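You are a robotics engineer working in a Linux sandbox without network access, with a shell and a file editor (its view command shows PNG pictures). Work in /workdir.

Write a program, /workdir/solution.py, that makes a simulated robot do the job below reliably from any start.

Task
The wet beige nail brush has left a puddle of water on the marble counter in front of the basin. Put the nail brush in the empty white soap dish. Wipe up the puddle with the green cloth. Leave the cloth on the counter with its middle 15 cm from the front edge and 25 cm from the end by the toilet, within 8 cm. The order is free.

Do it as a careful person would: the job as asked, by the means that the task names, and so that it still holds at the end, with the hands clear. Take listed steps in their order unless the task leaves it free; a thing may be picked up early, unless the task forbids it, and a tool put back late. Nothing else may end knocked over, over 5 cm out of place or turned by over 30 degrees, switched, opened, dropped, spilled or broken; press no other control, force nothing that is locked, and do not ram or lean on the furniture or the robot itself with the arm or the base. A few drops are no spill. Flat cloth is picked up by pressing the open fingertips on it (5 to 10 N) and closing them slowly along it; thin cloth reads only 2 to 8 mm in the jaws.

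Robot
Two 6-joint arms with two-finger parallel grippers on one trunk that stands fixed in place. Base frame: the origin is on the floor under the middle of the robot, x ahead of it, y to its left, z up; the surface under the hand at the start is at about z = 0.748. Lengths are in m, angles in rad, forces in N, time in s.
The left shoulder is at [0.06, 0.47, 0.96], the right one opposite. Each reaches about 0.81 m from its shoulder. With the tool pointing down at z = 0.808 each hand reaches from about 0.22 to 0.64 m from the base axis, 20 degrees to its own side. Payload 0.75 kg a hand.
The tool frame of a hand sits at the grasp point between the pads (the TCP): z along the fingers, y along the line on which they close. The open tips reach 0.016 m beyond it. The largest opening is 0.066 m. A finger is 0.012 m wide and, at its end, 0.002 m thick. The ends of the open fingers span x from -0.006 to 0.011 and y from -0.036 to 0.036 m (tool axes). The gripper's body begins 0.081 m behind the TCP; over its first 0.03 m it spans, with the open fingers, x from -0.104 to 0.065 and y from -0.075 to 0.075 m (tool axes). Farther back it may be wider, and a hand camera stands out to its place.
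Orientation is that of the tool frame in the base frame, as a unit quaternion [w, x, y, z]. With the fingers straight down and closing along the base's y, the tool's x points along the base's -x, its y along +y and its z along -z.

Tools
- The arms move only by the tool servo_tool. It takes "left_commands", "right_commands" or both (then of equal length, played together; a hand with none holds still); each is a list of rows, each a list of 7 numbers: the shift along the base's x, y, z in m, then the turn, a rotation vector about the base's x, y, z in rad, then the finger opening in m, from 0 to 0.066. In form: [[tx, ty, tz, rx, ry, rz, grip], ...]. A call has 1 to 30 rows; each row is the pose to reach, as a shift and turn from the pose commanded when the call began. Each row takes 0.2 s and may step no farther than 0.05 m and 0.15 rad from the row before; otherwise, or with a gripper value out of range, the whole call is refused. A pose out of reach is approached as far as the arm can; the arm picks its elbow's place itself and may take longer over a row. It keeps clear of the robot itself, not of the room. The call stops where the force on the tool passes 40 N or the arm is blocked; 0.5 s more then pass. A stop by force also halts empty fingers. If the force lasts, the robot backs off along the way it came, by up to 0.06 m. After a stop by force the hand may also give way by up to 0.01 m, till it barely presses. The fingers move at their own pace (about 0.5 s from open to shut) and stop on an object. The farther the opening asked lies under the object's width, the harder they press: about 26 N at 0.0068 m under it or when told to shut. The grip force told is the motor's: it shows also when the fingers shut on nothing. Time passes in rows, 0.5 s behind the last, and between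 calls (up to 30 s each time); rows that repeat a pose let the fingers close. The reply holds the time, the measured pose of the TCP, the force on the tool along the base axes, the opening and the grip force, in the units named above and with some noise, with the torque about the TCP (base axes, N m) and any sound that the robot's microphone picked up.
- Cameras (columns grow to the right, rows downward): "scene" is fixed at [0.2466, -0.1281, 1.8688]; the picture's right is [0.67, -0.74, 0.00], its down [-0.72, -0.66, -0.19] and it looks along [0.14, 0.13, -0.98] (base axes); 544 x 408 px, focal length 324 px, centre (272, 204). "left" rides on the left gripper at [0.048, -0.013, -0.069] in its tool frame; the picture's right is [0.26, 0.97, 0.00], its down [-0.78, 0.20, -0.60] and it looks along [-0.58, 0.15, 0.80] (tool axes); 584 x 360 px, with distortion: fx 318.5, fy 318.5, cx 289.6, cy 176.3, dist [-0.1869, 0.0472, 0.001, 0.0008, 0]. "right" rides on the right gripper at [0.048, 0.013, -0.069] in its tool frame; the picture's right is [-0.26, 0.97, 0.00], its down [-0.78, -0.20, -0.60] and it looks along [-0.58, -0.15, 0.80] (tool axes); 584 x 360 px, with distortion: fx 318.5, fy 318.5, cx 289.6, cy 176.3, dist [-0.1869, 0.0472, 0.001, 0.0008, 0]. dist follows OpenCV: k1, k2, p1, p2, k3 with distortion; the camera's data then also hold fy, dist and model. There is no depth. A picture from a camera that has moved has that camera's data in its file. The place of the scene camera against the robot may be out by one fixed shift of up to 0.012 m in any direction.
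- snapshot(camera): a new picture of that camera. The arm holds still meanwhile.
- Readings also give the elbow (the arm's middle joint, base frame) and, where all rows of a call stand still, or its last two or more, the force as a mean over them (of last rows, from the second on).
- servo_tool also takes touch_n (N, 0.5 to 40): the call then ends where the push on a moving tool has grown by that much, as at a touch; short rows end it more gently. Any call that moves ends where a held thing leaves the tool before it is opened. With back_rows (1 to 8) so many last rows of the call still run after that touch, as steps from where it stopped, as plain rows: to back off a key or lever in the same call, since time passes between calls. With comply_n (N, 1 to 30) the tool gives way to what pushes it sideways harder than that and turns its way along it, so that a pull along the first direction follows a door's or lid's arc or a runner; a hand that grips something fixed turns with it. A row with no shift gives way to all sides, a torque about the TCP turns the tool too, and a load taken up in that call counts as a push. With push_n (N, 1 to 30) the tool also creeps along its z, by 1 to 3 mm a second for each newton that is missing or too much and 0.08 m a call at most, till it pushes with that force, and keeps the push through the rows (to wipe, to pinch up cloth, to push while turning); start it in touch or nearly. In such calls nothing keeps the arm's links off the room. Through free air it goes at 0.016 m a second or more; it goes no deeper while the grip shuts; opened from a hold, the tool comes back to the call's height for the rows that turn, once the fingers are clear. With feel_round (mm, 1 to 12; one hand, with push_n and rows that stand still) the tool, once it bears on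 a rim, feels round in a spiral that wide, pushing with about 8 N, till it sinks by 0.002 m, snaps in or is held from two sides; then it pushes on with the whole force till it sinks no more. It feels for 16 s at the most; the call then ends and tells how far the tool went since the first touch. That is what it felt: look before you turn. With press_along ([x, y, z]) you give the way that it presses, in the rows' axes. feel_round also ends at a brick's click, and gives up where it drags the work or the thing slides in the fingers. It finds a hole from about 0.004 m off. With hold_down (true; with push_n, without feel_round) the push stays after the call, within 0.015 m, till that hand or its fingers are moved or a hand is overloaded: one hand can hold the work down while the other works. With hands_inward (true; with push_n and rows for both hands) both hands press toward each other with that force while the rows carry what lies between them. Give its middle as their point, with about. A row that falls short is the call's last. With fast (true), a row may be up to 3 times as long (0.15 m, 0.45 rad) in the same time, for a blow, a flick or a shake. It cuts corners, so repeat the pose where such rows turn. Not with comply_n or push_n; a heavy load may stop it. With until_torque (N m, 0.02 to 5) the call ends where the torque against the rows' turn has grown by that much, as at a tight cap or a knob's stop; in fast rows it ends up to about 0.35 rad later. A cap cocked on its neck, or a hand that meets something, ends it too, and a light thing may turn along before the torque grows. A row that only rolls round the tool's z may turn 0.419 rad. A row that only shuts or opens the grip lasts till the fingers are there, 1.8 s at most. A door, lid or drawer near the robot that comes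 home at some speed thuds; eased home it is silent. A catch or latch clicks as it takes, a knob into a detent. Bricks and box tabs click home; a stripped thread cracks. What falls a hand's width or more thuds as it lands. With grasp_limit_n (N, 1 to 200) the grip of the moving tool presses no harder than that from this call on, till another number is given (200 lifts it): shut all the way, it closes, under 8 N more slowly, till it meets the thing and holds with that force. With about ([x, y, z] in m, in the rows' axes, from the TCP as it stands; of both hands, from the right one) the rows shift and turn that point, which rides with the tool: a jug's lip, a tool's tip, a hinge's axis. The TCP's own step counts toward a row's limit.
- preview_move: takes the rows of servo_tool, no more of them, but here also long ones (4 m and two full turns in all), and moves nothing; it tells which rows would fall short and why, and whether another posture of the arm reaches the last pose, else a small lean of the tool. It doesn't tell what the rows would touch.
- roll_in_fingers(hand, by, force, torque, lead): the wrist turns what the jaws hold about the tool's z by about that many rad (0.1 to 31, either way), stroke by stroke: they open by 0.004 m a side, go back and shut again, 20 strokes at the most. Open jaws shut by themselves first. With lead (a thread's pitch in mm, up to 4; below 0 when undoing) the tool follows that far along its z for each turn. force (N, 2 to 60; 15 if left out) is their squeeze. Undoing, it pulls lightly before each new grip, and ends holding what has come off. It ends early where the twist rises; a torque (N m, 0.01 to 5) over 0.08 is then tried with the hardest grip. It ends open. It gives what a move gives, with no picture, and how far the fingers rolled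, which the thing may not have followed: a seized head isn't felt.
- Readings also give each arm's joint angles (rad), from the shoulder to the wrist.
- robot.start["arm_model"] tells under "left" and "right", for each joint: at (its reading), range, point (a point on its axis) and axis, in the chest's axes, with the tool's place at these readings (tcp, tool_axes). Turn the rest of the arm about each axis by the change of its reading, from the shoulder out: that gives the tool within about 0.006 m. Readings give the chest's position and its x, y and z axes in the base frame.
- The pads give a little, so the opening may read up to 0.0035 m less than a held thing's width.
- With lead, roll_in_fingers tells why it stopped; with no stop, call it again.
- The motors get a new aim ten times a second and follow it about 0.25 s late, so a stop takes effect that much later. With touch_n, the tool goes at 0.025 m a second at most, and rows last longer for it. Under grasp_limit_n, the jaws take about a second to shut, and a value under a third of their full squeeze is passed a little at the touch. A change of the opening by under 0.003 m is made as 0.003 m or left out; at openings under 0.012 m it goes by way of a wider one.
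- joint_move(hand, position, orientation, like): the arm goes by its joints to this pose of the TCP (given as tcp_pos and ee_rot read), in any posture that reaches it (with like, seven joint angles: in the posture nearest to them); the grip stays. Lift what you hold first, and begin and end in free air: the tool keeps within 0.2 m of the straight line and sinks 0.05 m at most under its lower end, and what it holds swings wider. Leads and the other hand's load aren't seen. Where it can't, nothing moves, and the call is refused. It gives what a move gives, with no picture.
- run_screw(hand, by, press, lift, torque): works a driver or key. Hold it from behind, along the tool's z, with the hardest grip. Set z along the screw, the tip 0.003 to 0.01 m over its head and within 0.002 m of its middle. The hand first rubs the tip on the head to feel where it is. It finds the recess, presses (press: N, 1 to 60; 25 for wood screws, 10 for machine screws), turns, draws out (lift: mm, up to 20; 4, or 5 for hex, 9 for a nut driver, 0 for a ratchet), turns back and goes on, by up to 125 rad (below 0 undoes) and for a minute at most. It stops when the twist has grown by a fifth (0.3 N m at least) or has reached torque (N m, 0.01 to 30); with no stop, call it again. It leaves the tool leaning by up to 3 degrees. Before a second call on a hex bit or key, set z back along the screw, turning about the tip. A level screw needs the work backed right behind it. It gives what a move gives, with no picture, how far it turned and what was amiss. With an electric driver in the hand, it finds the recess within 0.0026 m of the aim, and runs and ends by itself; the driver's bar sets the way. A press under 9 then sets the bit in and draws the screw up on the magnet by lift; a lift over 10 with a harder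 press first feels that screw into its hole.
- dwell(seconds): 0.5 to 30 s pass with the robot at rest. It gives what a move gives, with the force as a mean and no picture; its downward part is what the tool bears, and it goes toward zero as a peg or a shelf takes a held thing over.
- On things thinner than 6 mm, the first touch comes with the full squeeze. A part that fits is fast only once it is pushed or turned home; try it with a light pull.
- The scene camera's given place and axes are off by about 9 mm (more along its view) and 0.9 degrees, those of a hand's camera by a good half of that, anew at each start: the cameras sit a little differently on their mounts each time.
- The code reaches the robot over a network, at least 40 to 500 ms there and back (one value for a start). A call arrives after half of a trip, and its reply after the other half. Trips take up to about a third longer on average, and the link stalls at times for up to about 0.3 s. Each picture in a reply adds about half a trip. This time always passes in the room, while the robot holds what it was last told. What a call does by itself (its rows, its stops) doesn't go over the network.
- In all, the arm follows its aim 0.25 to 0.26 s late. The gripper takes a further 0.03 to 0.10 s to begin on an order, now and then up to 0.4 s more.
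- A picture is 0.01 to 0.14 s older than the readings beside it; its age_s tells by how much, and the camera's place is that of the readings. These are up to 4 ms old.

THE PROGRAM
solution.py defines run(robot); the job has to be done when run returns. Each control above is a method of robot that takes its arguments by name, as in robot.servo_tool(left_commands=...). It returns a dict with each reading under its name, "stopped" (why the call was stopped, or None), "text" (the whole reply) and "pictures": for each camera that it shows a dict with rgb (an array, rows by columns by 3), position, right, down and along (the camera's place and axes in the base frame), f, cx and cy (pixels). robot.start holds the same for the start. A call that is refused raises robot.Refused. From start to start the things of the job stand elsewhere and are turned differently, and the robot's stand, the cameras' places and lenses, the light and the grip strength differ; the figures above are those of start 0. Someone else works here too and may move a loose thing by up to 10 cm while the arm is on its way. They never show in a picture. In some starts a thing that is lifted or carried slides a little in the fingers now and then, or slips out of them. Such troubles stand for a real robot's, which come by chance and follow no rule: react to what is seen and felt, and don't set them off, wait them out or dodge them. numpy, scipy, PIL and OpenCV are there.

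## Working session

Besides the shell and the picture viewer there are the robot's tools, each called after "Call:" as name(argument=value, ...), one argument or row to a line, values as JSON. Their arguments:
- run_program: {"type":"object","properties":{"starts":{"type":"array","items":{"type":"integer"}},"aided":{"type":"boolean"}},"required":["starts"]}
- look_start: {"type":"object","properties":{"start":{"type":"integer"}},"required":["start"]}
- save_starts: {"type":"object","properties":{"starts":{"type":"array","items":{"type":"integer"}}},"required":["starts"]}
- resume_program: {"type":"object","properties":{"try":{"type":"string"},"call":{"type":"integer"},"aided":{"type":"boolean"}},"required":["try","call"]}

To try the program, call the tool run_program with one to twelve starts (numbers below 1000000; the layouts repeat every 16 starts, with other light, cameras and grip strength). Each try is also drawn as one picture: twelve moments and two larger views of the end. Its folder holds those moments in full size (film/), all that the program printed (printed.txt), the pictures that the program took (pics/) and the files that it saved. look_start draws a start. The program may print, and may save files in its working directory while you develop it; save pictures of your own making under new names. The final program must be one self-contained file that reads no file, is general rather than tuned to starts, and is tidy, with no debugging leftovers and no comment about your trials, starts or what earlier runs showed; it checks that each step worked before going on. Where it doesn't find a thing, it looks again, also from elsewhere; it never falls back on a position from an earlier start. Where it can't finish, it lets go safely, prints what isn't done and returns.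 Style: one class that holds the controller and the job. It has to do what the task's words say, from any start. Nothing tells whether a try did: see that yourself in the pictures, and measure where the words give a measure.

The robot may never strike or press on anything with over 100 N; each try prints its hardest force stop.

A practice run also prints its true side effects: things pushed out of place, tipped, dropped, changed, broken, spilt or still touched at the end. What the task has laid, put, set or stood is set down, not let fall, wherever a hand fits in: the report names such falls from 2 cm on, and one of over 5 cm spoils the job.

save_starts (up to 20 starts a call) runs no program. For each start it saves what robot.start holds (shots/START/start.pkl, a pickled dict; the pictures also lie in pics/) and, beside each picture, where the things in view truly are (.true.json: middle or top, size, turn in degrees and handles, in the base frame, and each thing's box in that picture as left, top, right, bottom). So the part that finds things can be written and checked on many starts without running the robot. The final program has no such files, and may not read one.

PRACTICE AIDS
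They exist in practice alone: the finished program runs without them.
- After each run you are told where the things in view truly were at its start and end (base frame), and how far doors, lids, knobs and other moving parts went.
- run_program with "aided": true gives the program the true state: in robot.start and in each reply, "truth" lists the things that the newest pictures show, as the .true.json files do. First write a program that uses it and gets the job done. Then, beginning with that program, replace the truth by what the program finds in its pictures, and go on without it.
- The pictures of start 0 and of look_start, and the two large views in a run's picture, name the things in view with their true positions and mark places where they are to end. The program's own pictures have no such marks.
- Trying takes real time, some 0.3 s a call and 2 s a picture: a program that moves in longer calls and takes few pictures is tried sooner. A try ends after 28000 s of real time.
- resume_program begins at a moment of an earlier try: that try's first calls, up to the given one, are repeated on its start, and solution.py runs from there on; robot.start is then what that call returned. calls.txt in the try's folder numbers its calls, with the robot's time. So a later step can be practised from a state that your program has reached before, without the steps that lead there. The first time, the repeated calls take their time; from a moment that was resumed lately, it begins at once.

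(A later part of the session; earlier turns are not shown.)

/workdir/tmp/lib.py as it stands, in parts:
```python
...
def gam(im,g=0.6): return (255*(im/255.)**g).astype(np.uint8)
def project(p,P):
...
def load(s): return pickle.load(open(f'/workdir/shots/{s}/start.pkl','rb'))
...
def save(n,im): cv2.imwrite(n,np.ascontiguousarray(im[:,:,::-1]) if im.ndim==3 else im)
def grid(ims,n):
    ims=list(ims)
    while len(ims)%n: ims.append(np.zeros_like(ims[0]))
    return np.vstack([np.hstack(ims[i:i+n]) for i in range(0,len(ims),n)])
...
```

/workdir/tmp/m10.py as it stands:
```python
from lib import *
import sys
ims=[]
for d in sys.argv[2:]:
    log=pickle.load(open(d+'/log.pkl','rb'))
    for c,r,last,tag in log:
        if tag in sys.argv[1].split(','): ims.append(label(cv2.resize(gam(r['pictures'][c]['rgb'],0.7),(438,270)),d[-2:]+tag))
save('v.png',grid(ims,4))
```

View /workdir/tmp/v.png

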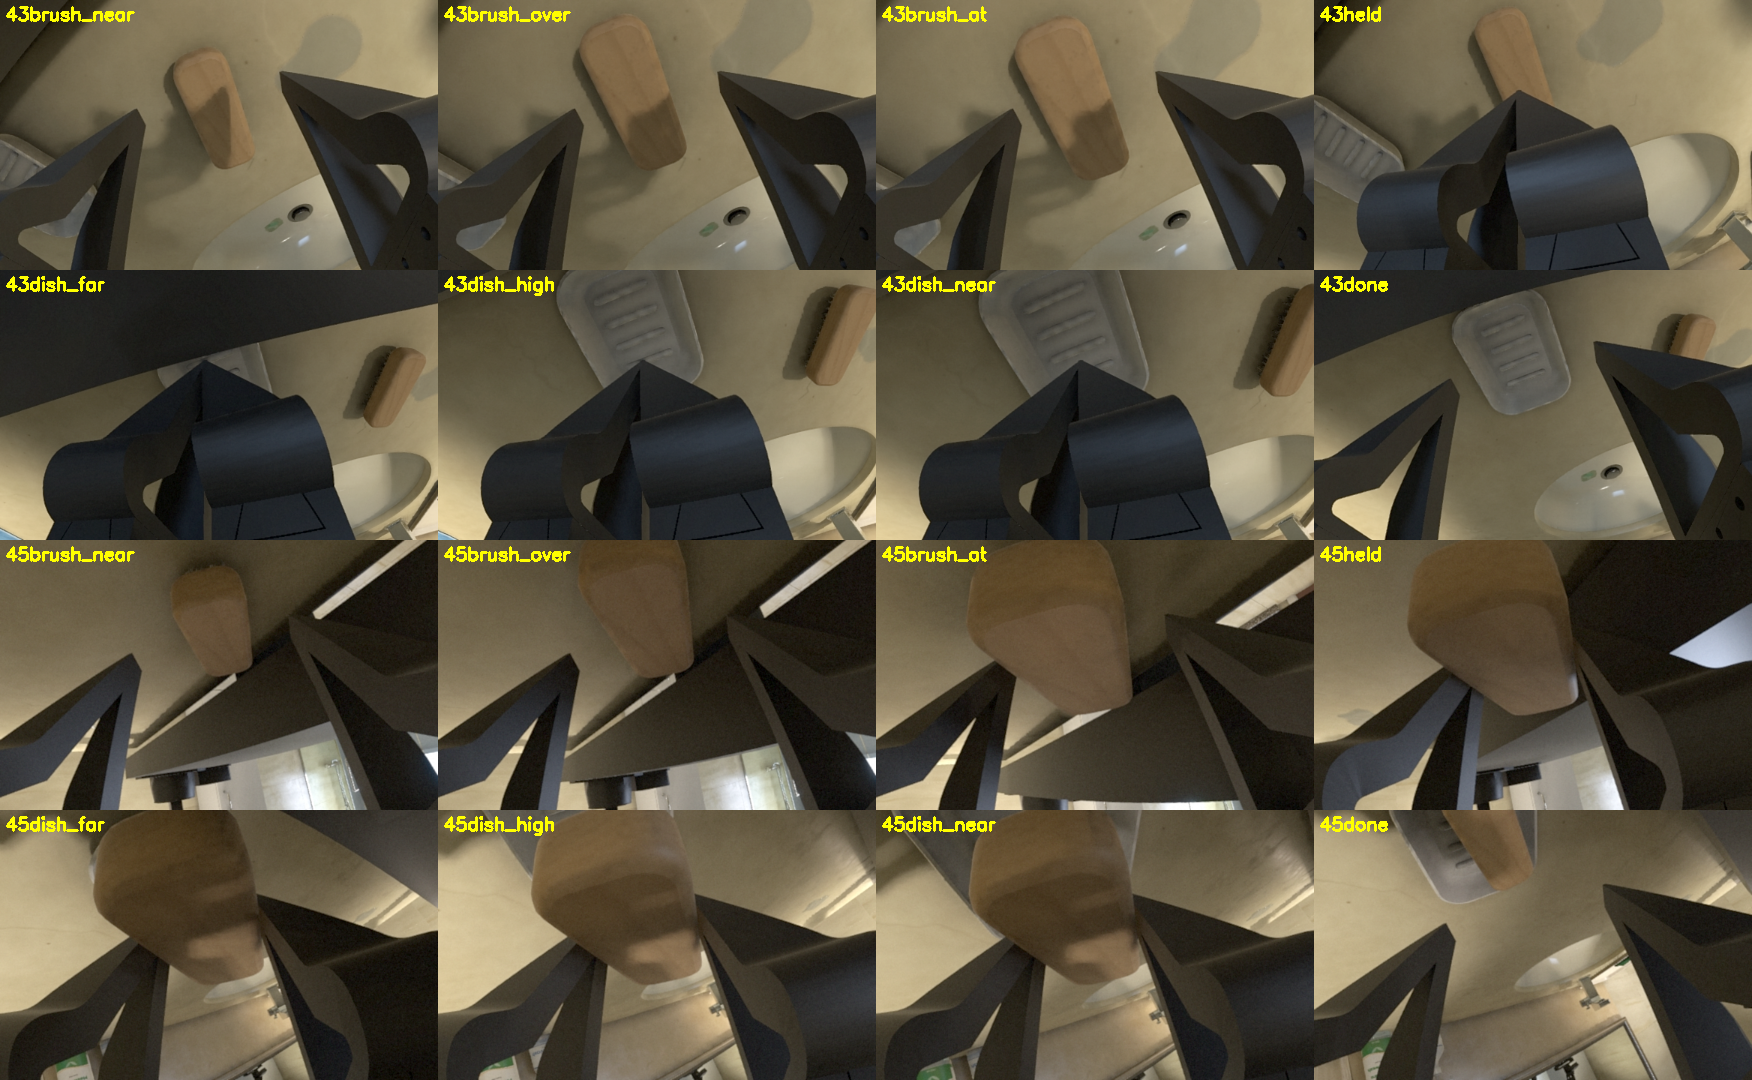

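```bash
cd /workdir/tmp; python3 m10.py brush_far,brush_over,brush_at,held,dish_far,dish_high,dish_near,done ../runs/008_start4[06]; python3 - <<'E'
from lib import *
from scipy.spatial.transform import Rotation as Rot
import glob
for d in sorted(glob.glob('../runs/008_*')):
    log=pickle.load(open(d+'/log.pkl','rb'))
    for c,r,last,tag in log:
        if tag in('brush_at','corner'):
            p=r['pictures'][c]; w,x,y,z=last[c+'_ee_rot']; R=Rot.from_quat([x,y,z,w]).as_matrix(); P=np.array(last[c+'_tcp_pos'])
            print(d[-2:],c,np.round(R.T@(p['position']-P),4),np.round(R.T@p['along'],3),p['f'],p['cx'],p['cy'],p['dist'][:2],p['rgb'].shape)
E
```

```text
32 right [ 0.0478  0.0122 -0.0695] [-0.576 -0.154  0.803] 318.5 289.6 176.3 [-0.1869  0.0472] (360, 584, 3)
32 left [ 0.0482 -0.013  -0.0695] [-0.575  0.154  0.804] 318.5 289.6 176.3 [-0.1869  0.0472] (360, 584, 3)
40 right [ 0.047   0.0128 -0.0692] [-0.579 -0.153  0.801] 318.5 289.6 176.3 [-0.1869  0.0472] (360, 584, 3)
40 left [ 0.0477 -0.0127 -0.0697] [-0.576  0.154  0.803] 318.5 289.6 176.3 [-0.1869  0.0472] (360, 584, 3)
41 right [ 0.0478  0.0128 -0.0692] [-0.578 -0.153  0.802] 318.5 289.6 176.3 [-0.1869  0.0472] (360, 584, 3)
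41 left [ 0.0485 -0.0133 -0.0698] [-0.575  0.156  0.803] 318.5 289.6 176.3 [-0.1869  0.0472] (360, 584, 3)
43 right [ 0.0478  0.012  -0.0696] [-0.576 -0.153  0.803] 318.5 289.6 176.3 [-0.1869  0.0472] (360, 584, 3)
43 left [ 0.0491 -0.0126 -0.0694] [-0.575  0.154  0.804] 318.5 289.6 176.3 [-0.1869  0.0472] (360, 584, 3)
45 right [ 0.0473  0.0125 -0.0692] [-0.576 -0.15   0.803] 318.5 289.6 176.3 [-0.1869  0.0472] (360, 584, 3)
45 left [ 0.0482 -0.0123 -0.0691] [-0.576  0.155  0.802] 318.5 289.6 176.3 [-0.1869  0.0472] (360, 584, 3)
46 right [ 0.0484  0.0124 -0.0697] [-0.576 -0.153  0.803] 318.5 289.6 176.3 [-0.1869  0.0472] (360, 584, 3)
46 left [ 0.0487 -0.0129 -0.0694] [-0.575  0.156  0.803] 318.5 289.6 176.3 [-0.1869  0.0472] (360, 584, 3)
```

View /workdir/tmp/v.png

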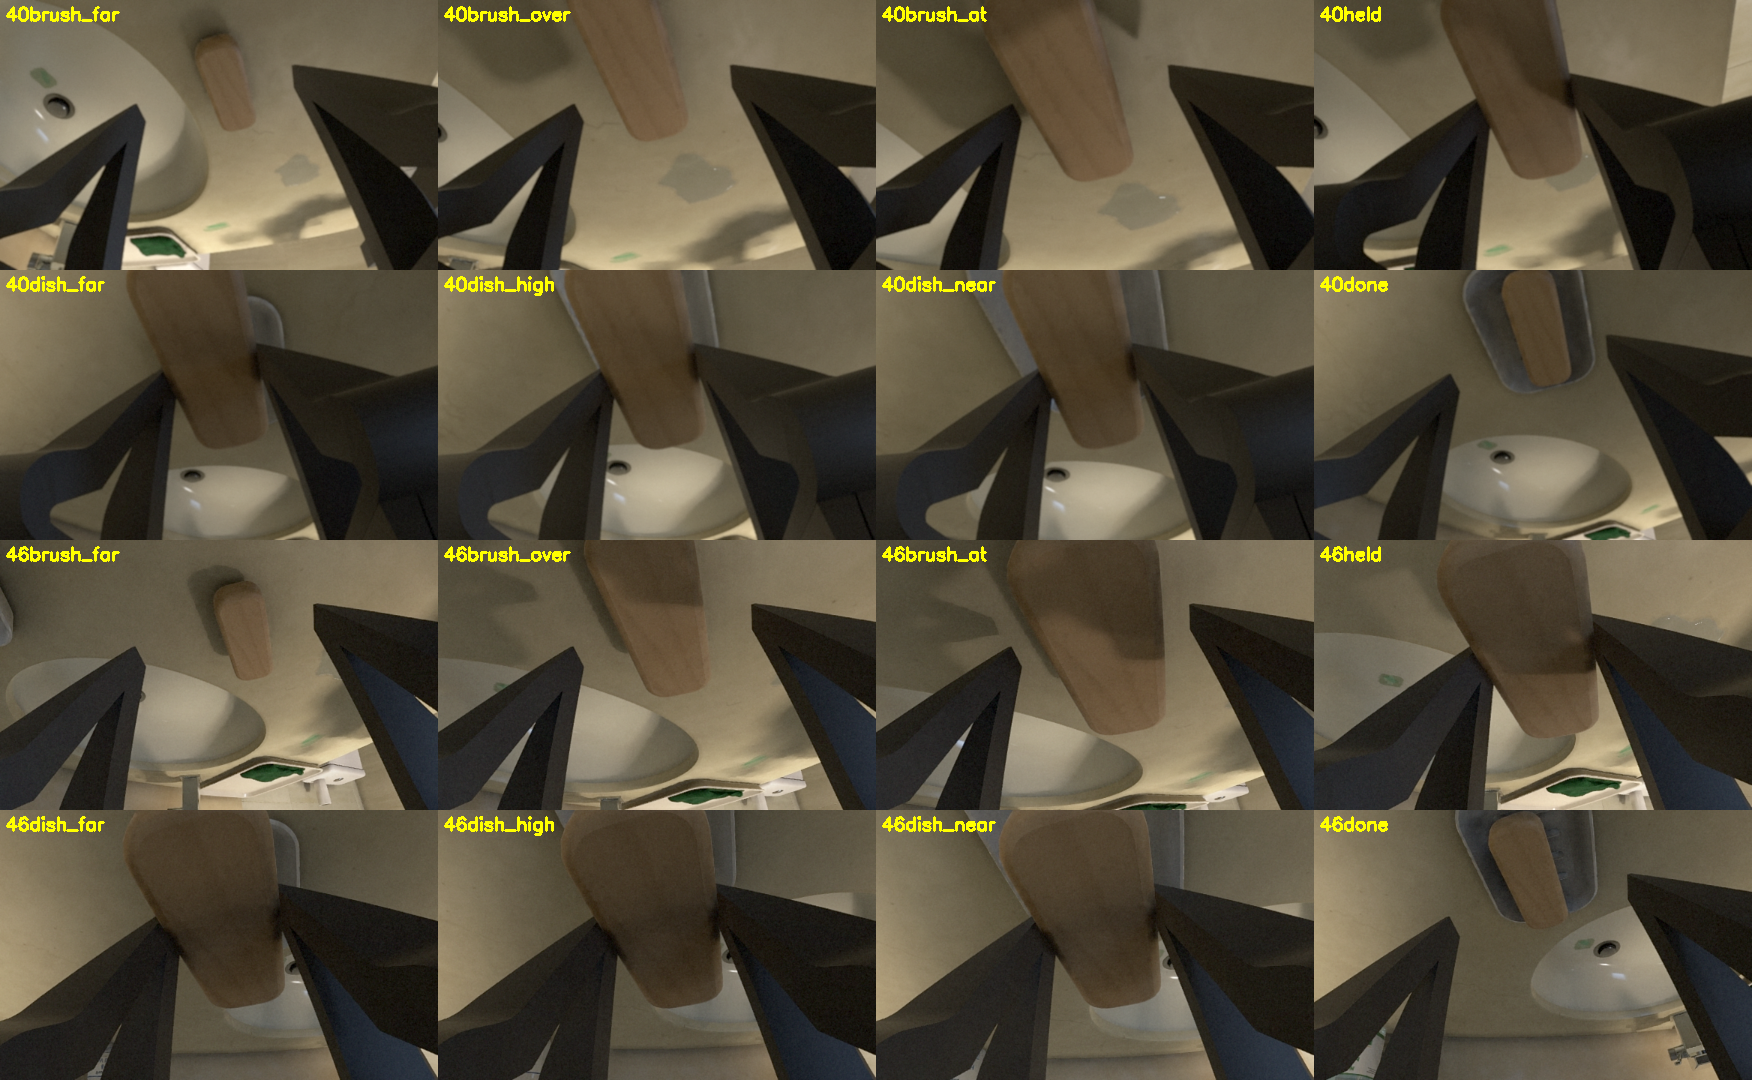

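```bash
cd /workdir/tmp; ls -ld --time-style=full-iso ../runs/008*/printed.txt | awk '{print $7,$9}'; cat > cal.py <<'E'
from lib import *
from scipy.spatial.transform import Rotation as Rot
from scipy.optimize import least_squares
data=[]
for s in range(16):
    st=load(s)
    for h in('left','right'):
        p=st['pictures'][h]; w,x,y,z=st[h+'_ee_rot']; R=Rot.from_quat([x,y,z,w]).as_matrix(); P=np.array(st[h+'_tcp_pos'])
        cam=dict(p,position=R.T@(p['position']-P),right=R.T@p['right'],down=R.T@p['down'],along=R.T@p['along'])
        L=cv2.GaussianBlur(p['rgb'].astype(np.float32)[...,:2].mean(2),(0,0),1.0)
        tips=[]
        for sg in(-1,1):
            u,v=project(cam,np.array([0,sg*.033,.016])); u,v=int(u),int(v)
            x0,y0=max(u-70,0),max(v-70,0); w=L[y0:v+70,x0:u+70]
            th=0.5*(np.percentile(w,15)+np.percentile(w,60))
            m=(w<th).astype(np.uint8); m=cv2.morphologyEx(m,cv2.MORPH_OPEN,np.ones((3,3)))
            c=max(cv2.findContours(m,cv2.RETR_EXTERNAL,cv2.CHAIN_APPROX_NONE)[0],key=cv2.contourArea)[:,0]
            c=c[(c[:,0]>1)&(c[:,1]>1)&(c[:,0]<w.shape[1]-2)&(c[:,1]<w.shape[0]-2)]+[x0,y0]
            tips.append(c.astype(float))
        data.append((s,h,cam,tips))
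def outline(m,sg):
    xa,ya,xb,xu,yu,xi=m
    return np.array([[xu,sg*yu,-0.014],[xa,sg*ya,.016],[xb,sg*.033,.016],[xi,sg*.033,-0.014]])
def dist(pts,poly):
    a=poly[:-1]; d=poly[1:]-a; t=np.clip(((pts[:,None]-a)*d).sum(-1)/(d*d).sum(-1),0,1)
    return np.linalg.norm(pts[:,None]-a-t[...,None]*d,axis=-1).min(1)
def res1(m,t,cam,tips):
    r=[]
    for sg,c in zip((-1,1),tips):
        o=outline(m,sg); o=np.concatenate([np.linspace(o[i],o[i+1],4,endpoint=False) for i in range(3)]+[o[-1:]])
        r.append(dist(c[::4],np.stack(project(cam,o-t),-1)))
    return np.concatenate(r+[t/0.004*0.5])
m=np.array([.006,.035,-.006,.011,.047,-.006]); T=np.zeros((len(data),3))
for it in range(6):
    for i,(s,h,cam,tips) in enumerate(data):
        T[i]=least_squares(lambda t:res1(m,t,cam,tips),T[i],loss='cauchy',f_scale=[8,4,2,1.5,1.5,1.5][it],x_scale=0.003).x
    if it>=1:
        mu=T.mean(0)
        m=least_squares(lambda m:np.concatenate([res1(m,T[i]-mu,*d[2:]) for i,d in enumerate(data)]),m,loss='cauchy',f_scale=2,x_scale=0.003).x
    print(np.round(m,4),np.round(T.mean(0),4),np.round(T.std(0),4),np.round(np.median([np.median(res1(m,T[i],*d[2:])) for i,d in enumerate(data)]),2))
print([round(float(np.median(res1(m,T[i],*d[2:]))),1) for i,d in enumerate(data)])
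print(np.round(np.abs(T).max(0),4))
ims=[]
for i in (0,1,2,3,12,13,22,23,29):
    s,h,cam,tips=data[i]; im=gam(cam['rgb']).copy()
    for sg in(-1,1):
        o=outline(m,sg); o[0]=o[1]+(o[0]-o[1])*1.8; o[3]=o[2]+(o[3]-o[2])*1.8
        o=np.concatenate([np.linspace(o[i],o[i+1],10) for i in range(3)])
        for a,b in zip(*project(cam,o-T[i])): cv2.circle(im,(int(round(a)),int(round(b))),1,(255,0,0),-1)
    ims.append(im)
save('v.png',grid(ims,3))
E
python3 cal.py
```

```text
15:32:48.115656259 ../runs/008_start32/printed.txt
15:32:48.871656291 ../runs/008_start40/printed.txt
15:32:48.833980520 ../runs/008_start41/printed.txt
15:33:02.990663265 ../runs/008_start43/printed.txt
15:32:48.702593266 ../runs/008_start45/printed.txt
15:33:03.075656890 ../runs/008_start46/printed.txt
[ 0.006  0.035 -0.006  0.011  0.047 -0.006] [-0.0032 -0.0008 -0.0034] [0.0037 0.0036 0.0049] 2.75
[ 0.0107  0.0316 -0.0007  0.0137  0.053  -0.0059] [-0.0032 -0.0007 -0.0028] [0.0038 0.0037 0.0048] 6.65
[ 0.0107  0.0325  0.0002  0.0153  0.0493 -0.0054] [-0.0007 -0.0004  0.0012] [0.004  0.0036 0.0049] 1.69
[ 0.0106  0.0327  0.0003  0.0154  0.0488 -0.0054] [-0.     -0.0003  0.0004] [0.004  0.0036 0.0047] 0.86
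[ 0.0106  0.0328  0.0003  0.0154  0.0488 -0.0055] [-0.     -0.0003  0.0002] [0.004  0.0036 0.0046] 0.81
[ 0.0106  0.0328  0.0003  0.0154  0.0488 -0.0055] [-0.     -0.0003  0.0002] [0.004  0.0036 0.0046] 0.81
[1.3, 0.6, 0.8, 0.6, 6.5, 0.8, 0.9, 0.5, 2.3, 0.8, 1.9, 0.6, 0.8, 1.2, 1.5, 0.6, 6.0, 0.4, 1.1, 1.3, 7.0, 1.3, 5.5, 0.6, 0.4, 0.5, 0.8, 0.4, 9.4, 0.6, 2.3, 0.6]
[0.0096 0.0081 0.0117]
```

View /workdir/tmp/v.png

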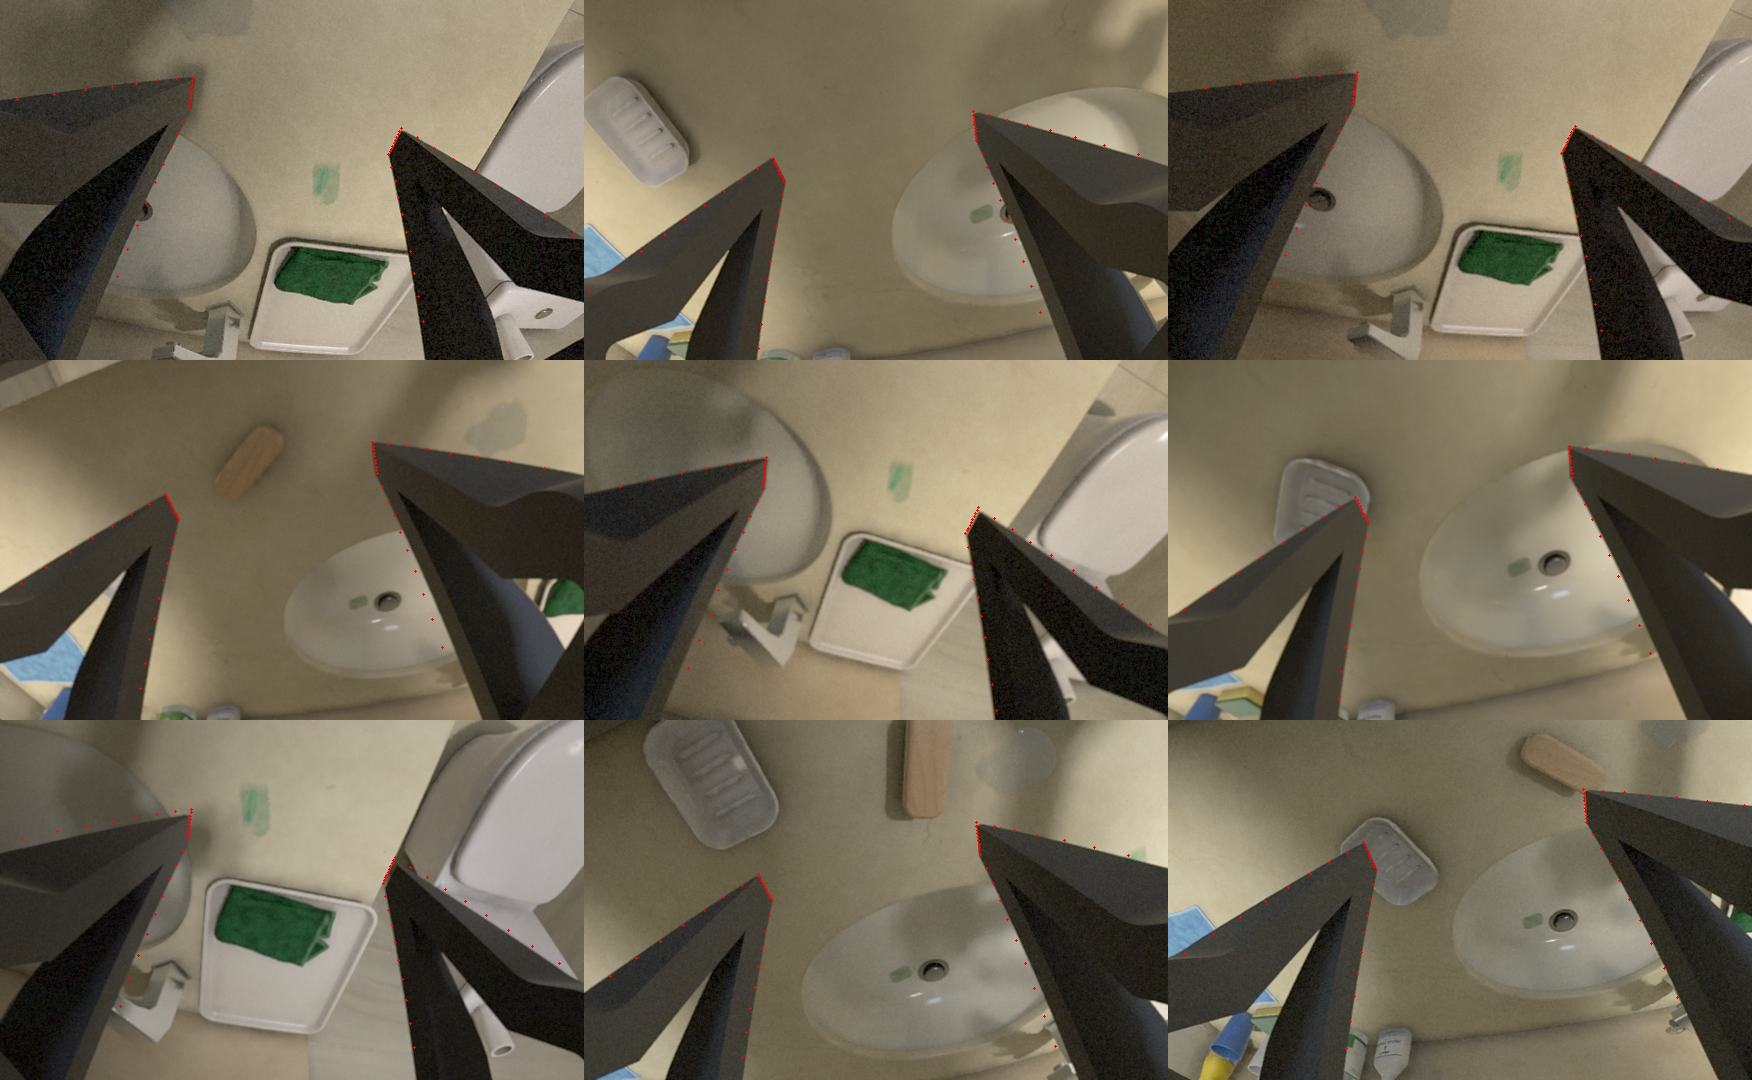

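```bash
cd /workdir/tmp; sed -i 's/xa,ya,xb,xu,yu,xi=m/xa,ya,xb,xu,yu,xi,yi=m/; s/\[xi,sg\*.033,-0.014\]/[xi,sg*yi,-0.014]/; s/m=np.array(\[.006,.035,-.006,.011,.047,-.006\])/m=np.array([0.0106,0.0328,0.0003,0.0154,0.0488,-0.0055,0.033])/' cal.py; python3 cal.py | tail -3
cat > vis.py <<'E'
import cv2
import numpy as np
from scipy.spatial.transform import Rotation

COUNTER_Z = 0.748
OPEN = 0.066
# Outline of one open finger as its camera sees it (tool axes, the finger on the +y side).
FINGER = np.array([[0.0154, 0.0488, -0.014], [0.0106, 0.0328, 0.016],
                   [0.0003, 0.0330, 0.016], [-0.0055, 0.0350, -0.014]])
# length, width, corner radius, height of the outline over the counter, usual colour contrast
BRUSH = dict(length=0.095, width=0.036, corner=0.012, height=0.030, colour="red", contrast=0.12)
DISH = dict(length=0.125, width=0.090, corner=0.024, height=0.022, colour="blue", contrast=0.12)


def wrap(angle, period=2 * np.pi):
    return (angle + period / 2) % period - period / 2


def project(picture, points):
    offset = points - picture["position"]
    depth = np.maximum(offset @ picture["along"], 1e-3)
    x, y = offset @ picture["right"] / depth, offset @ picture["down"] / depth
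    x, y = np.clip(x, -1.6, 1.6), np.clip(y, -1.6, 1.6)
    k1, k2, p1, p2, k3 = picture.get("dist", (0, 0, 0, 0, 0))
    r2 = x * x + y * y
    gain = 1 + r2 * (k1 + r2 * (k2 + r2 * k3))
    u = x * gain + 2 * p1 * x * y + p2 * (r2 + 2 * x * x)
    v = y * gain + 2 * p2 * x * y + p1 * (r2 + 2 * y * y)
    return np.stack([picture["cx"] + picture["f"] * u,
                     picture["cy"] + picture.get("fy", picture["f"]) * v], -1).astype(np.float32)


def sample(image, pixels):
    return cv2.remap(image, pixels, None, cv2.INTER_LINEAR, borderMode=cv2.BORDER_CONSTANT)


def finger_outline(side, gap, stretch=1.0):
    corners = FINGER.copy()
    corners[[0, 3]] = corners[[1, 2]] + stretch * (corners[[0, 3]] - corners[[1, 2]])
    corners[:, 1] = side * (corners[:, 1] - (OPEN - gap) / 2)
    return np.concatenate([np.linspace(a, b, 8, endpoint=False) for a, b in zip(corners, corners[1:])])


SHIFTS = np.stack(np.meshgrid(*[np.arange(-0.015, 0.0151, 0.001)] * 3), -1).reshape(-1, 3)


def mount_votes(picture, tcp, axes):
    light = np.log(cv2.GaussianBlur(picture["rgb"].astype(np.float32).mean(2), (0, 0), 1.2) + 8)
    votes = 0
    for side in (-1, 1):
        points = tcp + finger_outline(side, OPEN) @ axes.T
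        along = np.gradient(project(picture, points), axis=0)
        outward = side * along[:, ::-1] * np.float32([-1, 1]) / np.linalg.norm(along, axis=1, keepdims=True)
        pixels = project(picture, points - (SHIFTS @ axes.T)[:, None])
        step = sample(light, pixels + 2.5 * outward) - sample(light, pixels - 2.5 * outward)
        votes = votes + np.tanh(step / 0.5).mean(1)
    return votes


def clear_of_fingers(picture, tcp, axes, gap):
    hidden = np.zeros(picture["rgb"].shape[:2], np.uint8)
    for side in (-1, 1):
        edge = project(picture, tcp + finger_outline(side, gap, 2.2) @ axes.T)
        rim = [[picture["cx"] + side * 900, edge[0, 1]], *edge, [edge[-1, 0], 900], [picture["cx"] + side * 900, 900]]
        cv2.fillPoly(hidden, [np.int32(rim)], 1)
    return cv2.dilate(hidden, np.ones((11, 11))) == 0


def plan_view(picture, z, box, cell, blur):
    xs, ys = np.arange(box[0], box[1], cell), np.arange(box[2], box[3], cell)
    x, y = np.meshgrid(xs, ys, indexing="ij")
    pixels = project(picture, np.stack([x, y, np.full_like(x, z)], -1))
    clear = picture.get("clear", np.ones(picture["rgb"].shape[:2], bool))
    seen = sample(clear.astype(np.float32), pixels) > 0.99
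    rgb = sample(cv2.GaussianBlur(picture["rgb"].astype(np.float32), (0, 0), 0.7), pixels) * seen[..., None]
    weight = cv2.GaussianBlur(seen.astype(np.float32), (0, 0), blur / cell)
    r, g, b = np.log(cv2.GaussianBlur(rgb, (0, 0), blur / cell) / (weight[..., None] + 1e-6) + 4).transpose(2, 0, 1)
    return dict(x=x, y=y, cell=cell, seen=seen, red=r - g, blue=b - (r + g) / 2, light=(r + g + b) / 3)


def outline(thing, count=36):
    half = np.array([thing["length"], thing["width"]]) / 2 - thing["corner"]
    turn = (np.arange(64) + 0.5) * np.pi / 32
    ring = np.stack([np.cos(turn), np.sin(turn)], -1)
    ring = np.sign(ring) * half + thing["corner"] * ring
    ring = np.vstack([ring, ring[:1]])
    way = np.r_[0, np.cumsum(np.linalg.norm(np.diff(ring, axis=0), axis=1))]
    at = np.linspace(0, way[-1], count, endpoint=False)
    points = np.stack([np.interp(at, way, ring[:, i]) for i in (0, 1)], -1)
    normals = points - np.clip(points, -half, half)
    return points, normals / np.linalg.norm(normals, axis=1, keepdims=True)


def match(picture, thing, box, yaws, cell, z=None):
    """Best pose (x, y, yaw) of the thing's outline with its middle in box; the share of the outline that shows; the share in sight."""
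    z = COUNTER_Z + thing["height"] if z is None else z
    pad = int((thing["length"] / 2 + 0.015) / cell) + 2
    margin = (pad + 0.01) * cell
    view = plan_view(picture, z, np.add(box, [-margin, margin, -margin, margin]), cell, 0.8 * cell)
    colour = np.where(view["seen"], view[thing["colour"]], np.nan).astype(np.float32)
    rows, columns = colour.shape
    points, normals = outline(thing)
    reach = 0.002 + cell
    best = (-1.0,)
    for yaw in yaws:
        turn = np.array([[np.cos(yaw), np.sin(yaw)], [-np.sin(yaw), np.cos(yaw)]])
        inner, outer = (np.rint((points + sign * reach * normals) @ turn / cell).astype(int) + pad for sign in (-1, 1))
        score, sight = np.zeros((2, rows - 2 * pad, columns - 2 * pad), np.float32)
        for pair in zip(inner, outer):
            a, b = (colour[i:i + rows - 2 * pad, j:j + columns - 2 * pad] for i, j in pair)
            step = np.tanh((a - b) / thing["contrast"])
            known = ~np.isnan(step)
            score += np.where(known, step, 0)
            sight += known
        merit = cv2.GaussianBlur(score - 0.2 * sight, (0, 0), 1.0)
        i, j = np.unravel_index(np.argmax(merit), merit.shape)
        if len(best) == 1 or merit[i, j] > best[0]:
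            pose = np.array([view["x"][i + pad, 0], view["y"][0, j + pad], yaw])
            best = (merit[i, j], pose, score[i, j] / len(points), sight[i, j] / len(points))
    return best[1:]


def around(point, radius):
    return point[0] - radius, point[0] + radius, point[1] - radius, point[1] + radius


def locate(picture, thing, box, z=None):
    pose, _, _ = match(picture, thing, box, np.radians(np.arange(0, 180, 10)), 0.003, z)
    cell = 0.001 if "clear" in picture else 0.002
    return match(picture, thing, around(pose, 0.008), pose[2] + np.radians(np.arange(-9, 10, 1.5)), cell, z)
E
cat > tv.py <<'E'
from lib import load,truth,save,grid,gam,label
from vis import *
import pickle,glob,time
def tool(last,h):
    w,x,y,z=last[h+'_ee_rot']; return np.array(last[h+'_tcp_pos']),Rotation.from_quat([x,y,z,w]).as_matrix()
ims=[]
for d in sorted(glob.glob('../runs/008_*')):
    log=pickle.load(open(d+'/log.pkl','rb')); votes=0; print(d)
    for c,r,last,tag in log:
        p=dict(r['pictures'][c]); T={t['name']:t for t in r['truth'] if 'centre' in t}; t0=time.time(); note=''
        if c=='left': continue
        if c!='scene':
            tcp,ax=tool(last,c); gap=last[c+'_finger_gap']
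            if gap>0.064:
                v=mount_votes(p,tcp,ax); votes=votes+v; note=str(np.round(SHIFTS[np.argmax(v)]*1000))+' %.2f'%v.max()
            p['position']=p['position']+ax@SHIFTS[np.argmax(votes)]; p['clear']=clear_of_fingers(p,tcp,ax,gap)
        out=[]
        for name,th in(('nail brush',BRUSH),('soap dish',DISH)):
            if name not in T: continue
            if c!='scene' and not(tag.startswith('brush') and th is BRUSH or tag=='done'): continue
            t=T[name]; box=(0.19,0.62,-0.62,0.35) if c=='scene' else around(t['centre'],0.1)
            z=None if th is DISH else t['centre'][2]-0.765+0.778
            pose,sc,si=locate(p,th,box,z); a=np.radians(t['yaw']); e=pose[:2]-t['centre'][:2]
            if c!='scene': a=np.arctan2(-ax[1,0],-ax[0,0])
            out.append('%s al %5.1f lat %5.1f yaw %5.1f sc %.2f/%.2f'%(name[5:],1000*(e@[np.cos(a),np.sin(a)]),1000*(e@[-np.sin(a),np.cos(a)]),np.degrees(wrap(pose[2]-np.radians(t['yaw']),np.pi)),sc,si))
        if out: print('  %-11s'%tag,' | '.join(out),note,'%.1fs'%(time.time()-t0))
E
python3 tv.py
```

```text
[ 0.0107  0.0326 -0.0001  0.0152  0.0499 -0.0092  0.035 ] [ 0.     -0.0003 -0.    ] [0.004  0.0037 0.0052] 0.76
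[1.5, 0.5, 0.5, 0.4, 5.5, 0.5, 0.8, 0.5, 1.8, 0.6, 1.4, 0.8, 0.5, 1.0, 0.9, 0.6, 5.3, 0.4, 0.8, 0.9, 12.0, 1.3, 5.7, 0.5, 0.3, 0.4, 0.9, 0.5, 9.1, 0.5, 2.5, 0.4]
[0.0095 0.0084 0.0131]
../runs/008_start32
  survey      brush al -14.0 lat   1.2 yaw  -3.0 sc 0.65/1.00 | dish al -15.2 lat  -1.4 yaw   2.5 sc 0.84/1.00  0.1s
  brush_far   brush al   3.0 lat   4.4 yaw   5.5 sc 0.80/1.00 [-3.  0.  2.] 1.43 0.1s
  brush_near  brush al   1.1 lat   4.8 yaw   5.5 sc 0.84/1.00 [-3.  1.  2.] 1.43 0.1s
  brush_over  brush al   5.6 lat  11.0 yaw   2.0 sc 0.33/0.56 [-3.  1.  4.] 1.16 0.1s
  brush_at    brush al   5.8 lat  12.0 yaw   0.5 sc 0.28/0.47 [-3.  1.  3.] 1.15 0.1s
  brush_shut  brush al   4.4 lat   6.1 yaw -13.5 sc 0.26/0.53  0.0s
  done        brush al  24.1 lat -29.6 yaw -57.5 sc 0.02/0.06 | dish al  -0.2 lat  -2.0 yaw   5.5 sc 0.76/0.81 [-4.  2.  3.] 1.46 0.1s
  after       brush al -13.1 lat  -0.8 yaw   1.0 sc 0.57/1.00 | dish al -15.2 lat  -1.4 yaw   0.0 sc 0.83/1.00  0.1s
../runs/008_start40
  survey      brush al   8.7 lat  14.6 yaw   0.0 sc 0.70/1.00  0.1s
  brush_far   brush al -22.1 lat  -1.1 yaw   1.5 sc 0.76/1.00 [ 3.  1. -3.] 1.82 0.1s
  brush_near  brush al -22.5 lat  -6.6 yaw   2.0 sc 0.60/0.81 [ 3.  1. -2.] 1.73 0.1s
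  brush_near  brush al -20.4 lat  -5.8 yaw   1.0 sc 0.54/0.67 [ 2.  1. -2.] 1.75 0.1s
  brush_near  brush al -16.5 lat  -5.0 yaw   1.0 sc 0.66/0.86 [ 3.  0. -3.] 1.83 0.1s
  brush_over  brush al -14.6 lat  -4.8 yaw   1.0 sc 0.61/0.75 [ 2.  0. -2.] 1.81 0.1s
  brush_at    brush al -14.7 lat  -3.8 yaw   1.0 sc 0.59/0.75 [ 3.  0. -3.] 1.68 0.1s
  brush_shut  brush al -15.7 lat  -4.0 yaw   3.0 sc 0.35/0.44  0.0s
  done        brush al -13.0 lat  -3.0 yaw   1.0 sc 0.82/0.89 | dish al -15.7 lat  -2.1 yaw   0.5 sc 0.71/0.75 [ 2.  0. -2.] 1.56 0.1s
  after       brush al   2.6 lat  18.4 yaw   4.0 sc 0.70/1.00  0.1s
../runs/008_start41
  survey      brush al   2.1 lat  -7.7 yaw  -2.0 sc 0.65/1.00 | dish al  -8.0 lat   0.1 yaw   0.5 sc 0.91/1.00  0.1s
  brush_far   brush al   0.7 lat  -6.4 yaw   0.5 sc 0.86/1.00 [ 7. -2. -3.] 1.19 0.1s
  brush_near  brush al  -0.7 lat  -5.0 yaw   0.5 sc 0.87/1.00 [ 6. -2. -4.] 1.28 0.1s
  brush_over  brush al  -4.2 lat  -2.9 yaw   0.5 sc 0.70/0.83 [ 6. -2. -4.] 1.51 0.1s
  brush_at    brush al  -7.1 lat  -1.5 yaw   1.0 sc 0.41/0.53 [ 5. -2. -4.] 1.44 0.1s
  brush_shut  brush al -92.6 lat  13.3 yaw -46.5 sc 0.16/0.42  0.0s
  done        brush al 131.1 lat -16.6 yaw  -2.0 sc 0.05/0.19 | dish al  -2.9 lat  -5.1 yaw   2.0 sc 0.93/1.00 [ 4. -1. -3.] 1.51 0.1s
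  after       brush al   2.1 lat  -9.1 yaw  -2.0 sc 0.72/1.00 | dish al  -8.0 lat   0.1 yaw   0.5 sc 0.92/1.00  0.1s
../runs/008_start43
  survey      brush al  -6.2 lat  17.0 yaw   3.0 sc 0.58/1.00  0.0s
  brush_far   brush al  20.1 lat  -7.5 yaw   2.5 sc 0.78/1.00 [ 6.  4. -9.] 1.46 0.1s
  brush_near  brush al  12.5 lat  -6.7 yaw   2.5 sc 0.79/1.00 [ 6.  4. -8.] 1.53 0.1s
  brush_over  brush al   9.3 lat  -6.7 yaw   2.5 sc 0.85/1.00 [ 6.  5. -8.] 1.57 0.1s
  brush_at    brush al   7.7 lat  -5.1 yaw   2.5 sc 0.84/1.00 [ 6.  5. -8.] 1.61 0.1s
  brush_shut  brush al   7.1 lat  -3.1 yaw   8.0 sc 0.37/0.44  0.0s
  done        brush al -12.2 lat -20.9 yaw  26.0 sc 0.29/0.44 | dish al  17.4 lat -16.9 yaw   5.5 sc 0.68/1.00 [ 6.  5. -9.] 1.47 0.1s
  after       brush al  -6.2 lat  17.0 yaw   1.5 sc 0.57/1.00  0.0s
../runs/008_start45
  survey      brush al -12.2 lat   0.8 yaw  -2.0 sc 0.56/1.00 | dish al  -0.4 lat  -9.4 yaw   2.0 sc 0.85/1.00  0.1s
  brush_far   brush al -15.2 lat  -3.4 yaw  -5.0 sc 0.63/1.00 [2. 1. 3.] 1.02 0.1s
  brush_near  brush al -12.0 lat  -0.5 yaw  -0.5 sc 0.70/1.00 [3. 1. 3.] 1.17 0.1s
  brush_over  brush al  -3.5 lat  -1.0 yaw  -0.5 sc 0.67/0.92 [2. 0. 5.] 1.10 0.1s
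  brush_at    brush al  -0.6 lat  -0.7 yaw  -0.5 sc 0.60/0.92 [ 1.  1. 10.] 0.91 0.1s
  brush_shut  brush al   0.9 lat  -2.0 yaw  -2.5 sc 0.34/0.58  0.0s
  done        brush al   4.7 lat   1.5 yaw   1.0 sc 0.69/0.75 | dish al   3.9 lat   2.1 yaw  -1.0 sc 0.43/0.67 [4. 2. 1.] 1.71 0.1s
  after       brush al  -7.9 lat -11.9 yaw  -0.5 sc 0.61/1.00 | dish al   0.4 lat -10.0 yaw   0.5 sc 0.79/1.00  0.1s
../runs/008_start46
  survey      brush al  -3.8 lat  -3.2 yaw   2.0 sc 0.66/1.00  0.1s
  brush_far   brush al -10.0 lat  -0.5 yaw   0.5 sc 0.72/1.00 [-2. -4.  9.] 1.64 0.1s
  brush_near  brush al  -0.1 lat   0.0 yaw   0.5 sc 0.75/1.00 [-2. -4.  8.] 1.73 0.1s
  brush_over  brush al   2.8 lat  -0.3 yaw   0.5 sc 0.71/0.86 [-2. -4.  8.] 1.74 0.1s
  brush_at    brush al   4.9 lat   0.2 yaw   0.5 sc 0.72/0.92 [-3. -4.  9.] 1.69 0.1s
  brush_shut  brush al   5.6 lat  -0.6 yaw   2.0 sc 0.51/0.69  0.0s
  done        brush al  -0.5 lat  -0.9 yaw   0.5 sc 0.86/1.00 | dish al  -1.0 lat   0.4 yaw   2.0 sc 0.57/0.72 [-4. -4.  9.] 1.59 0.1s
  after       brush al  -5.2 lat   2.8 yaw  -2.5 sc 0.77/1.00  0.1s
```

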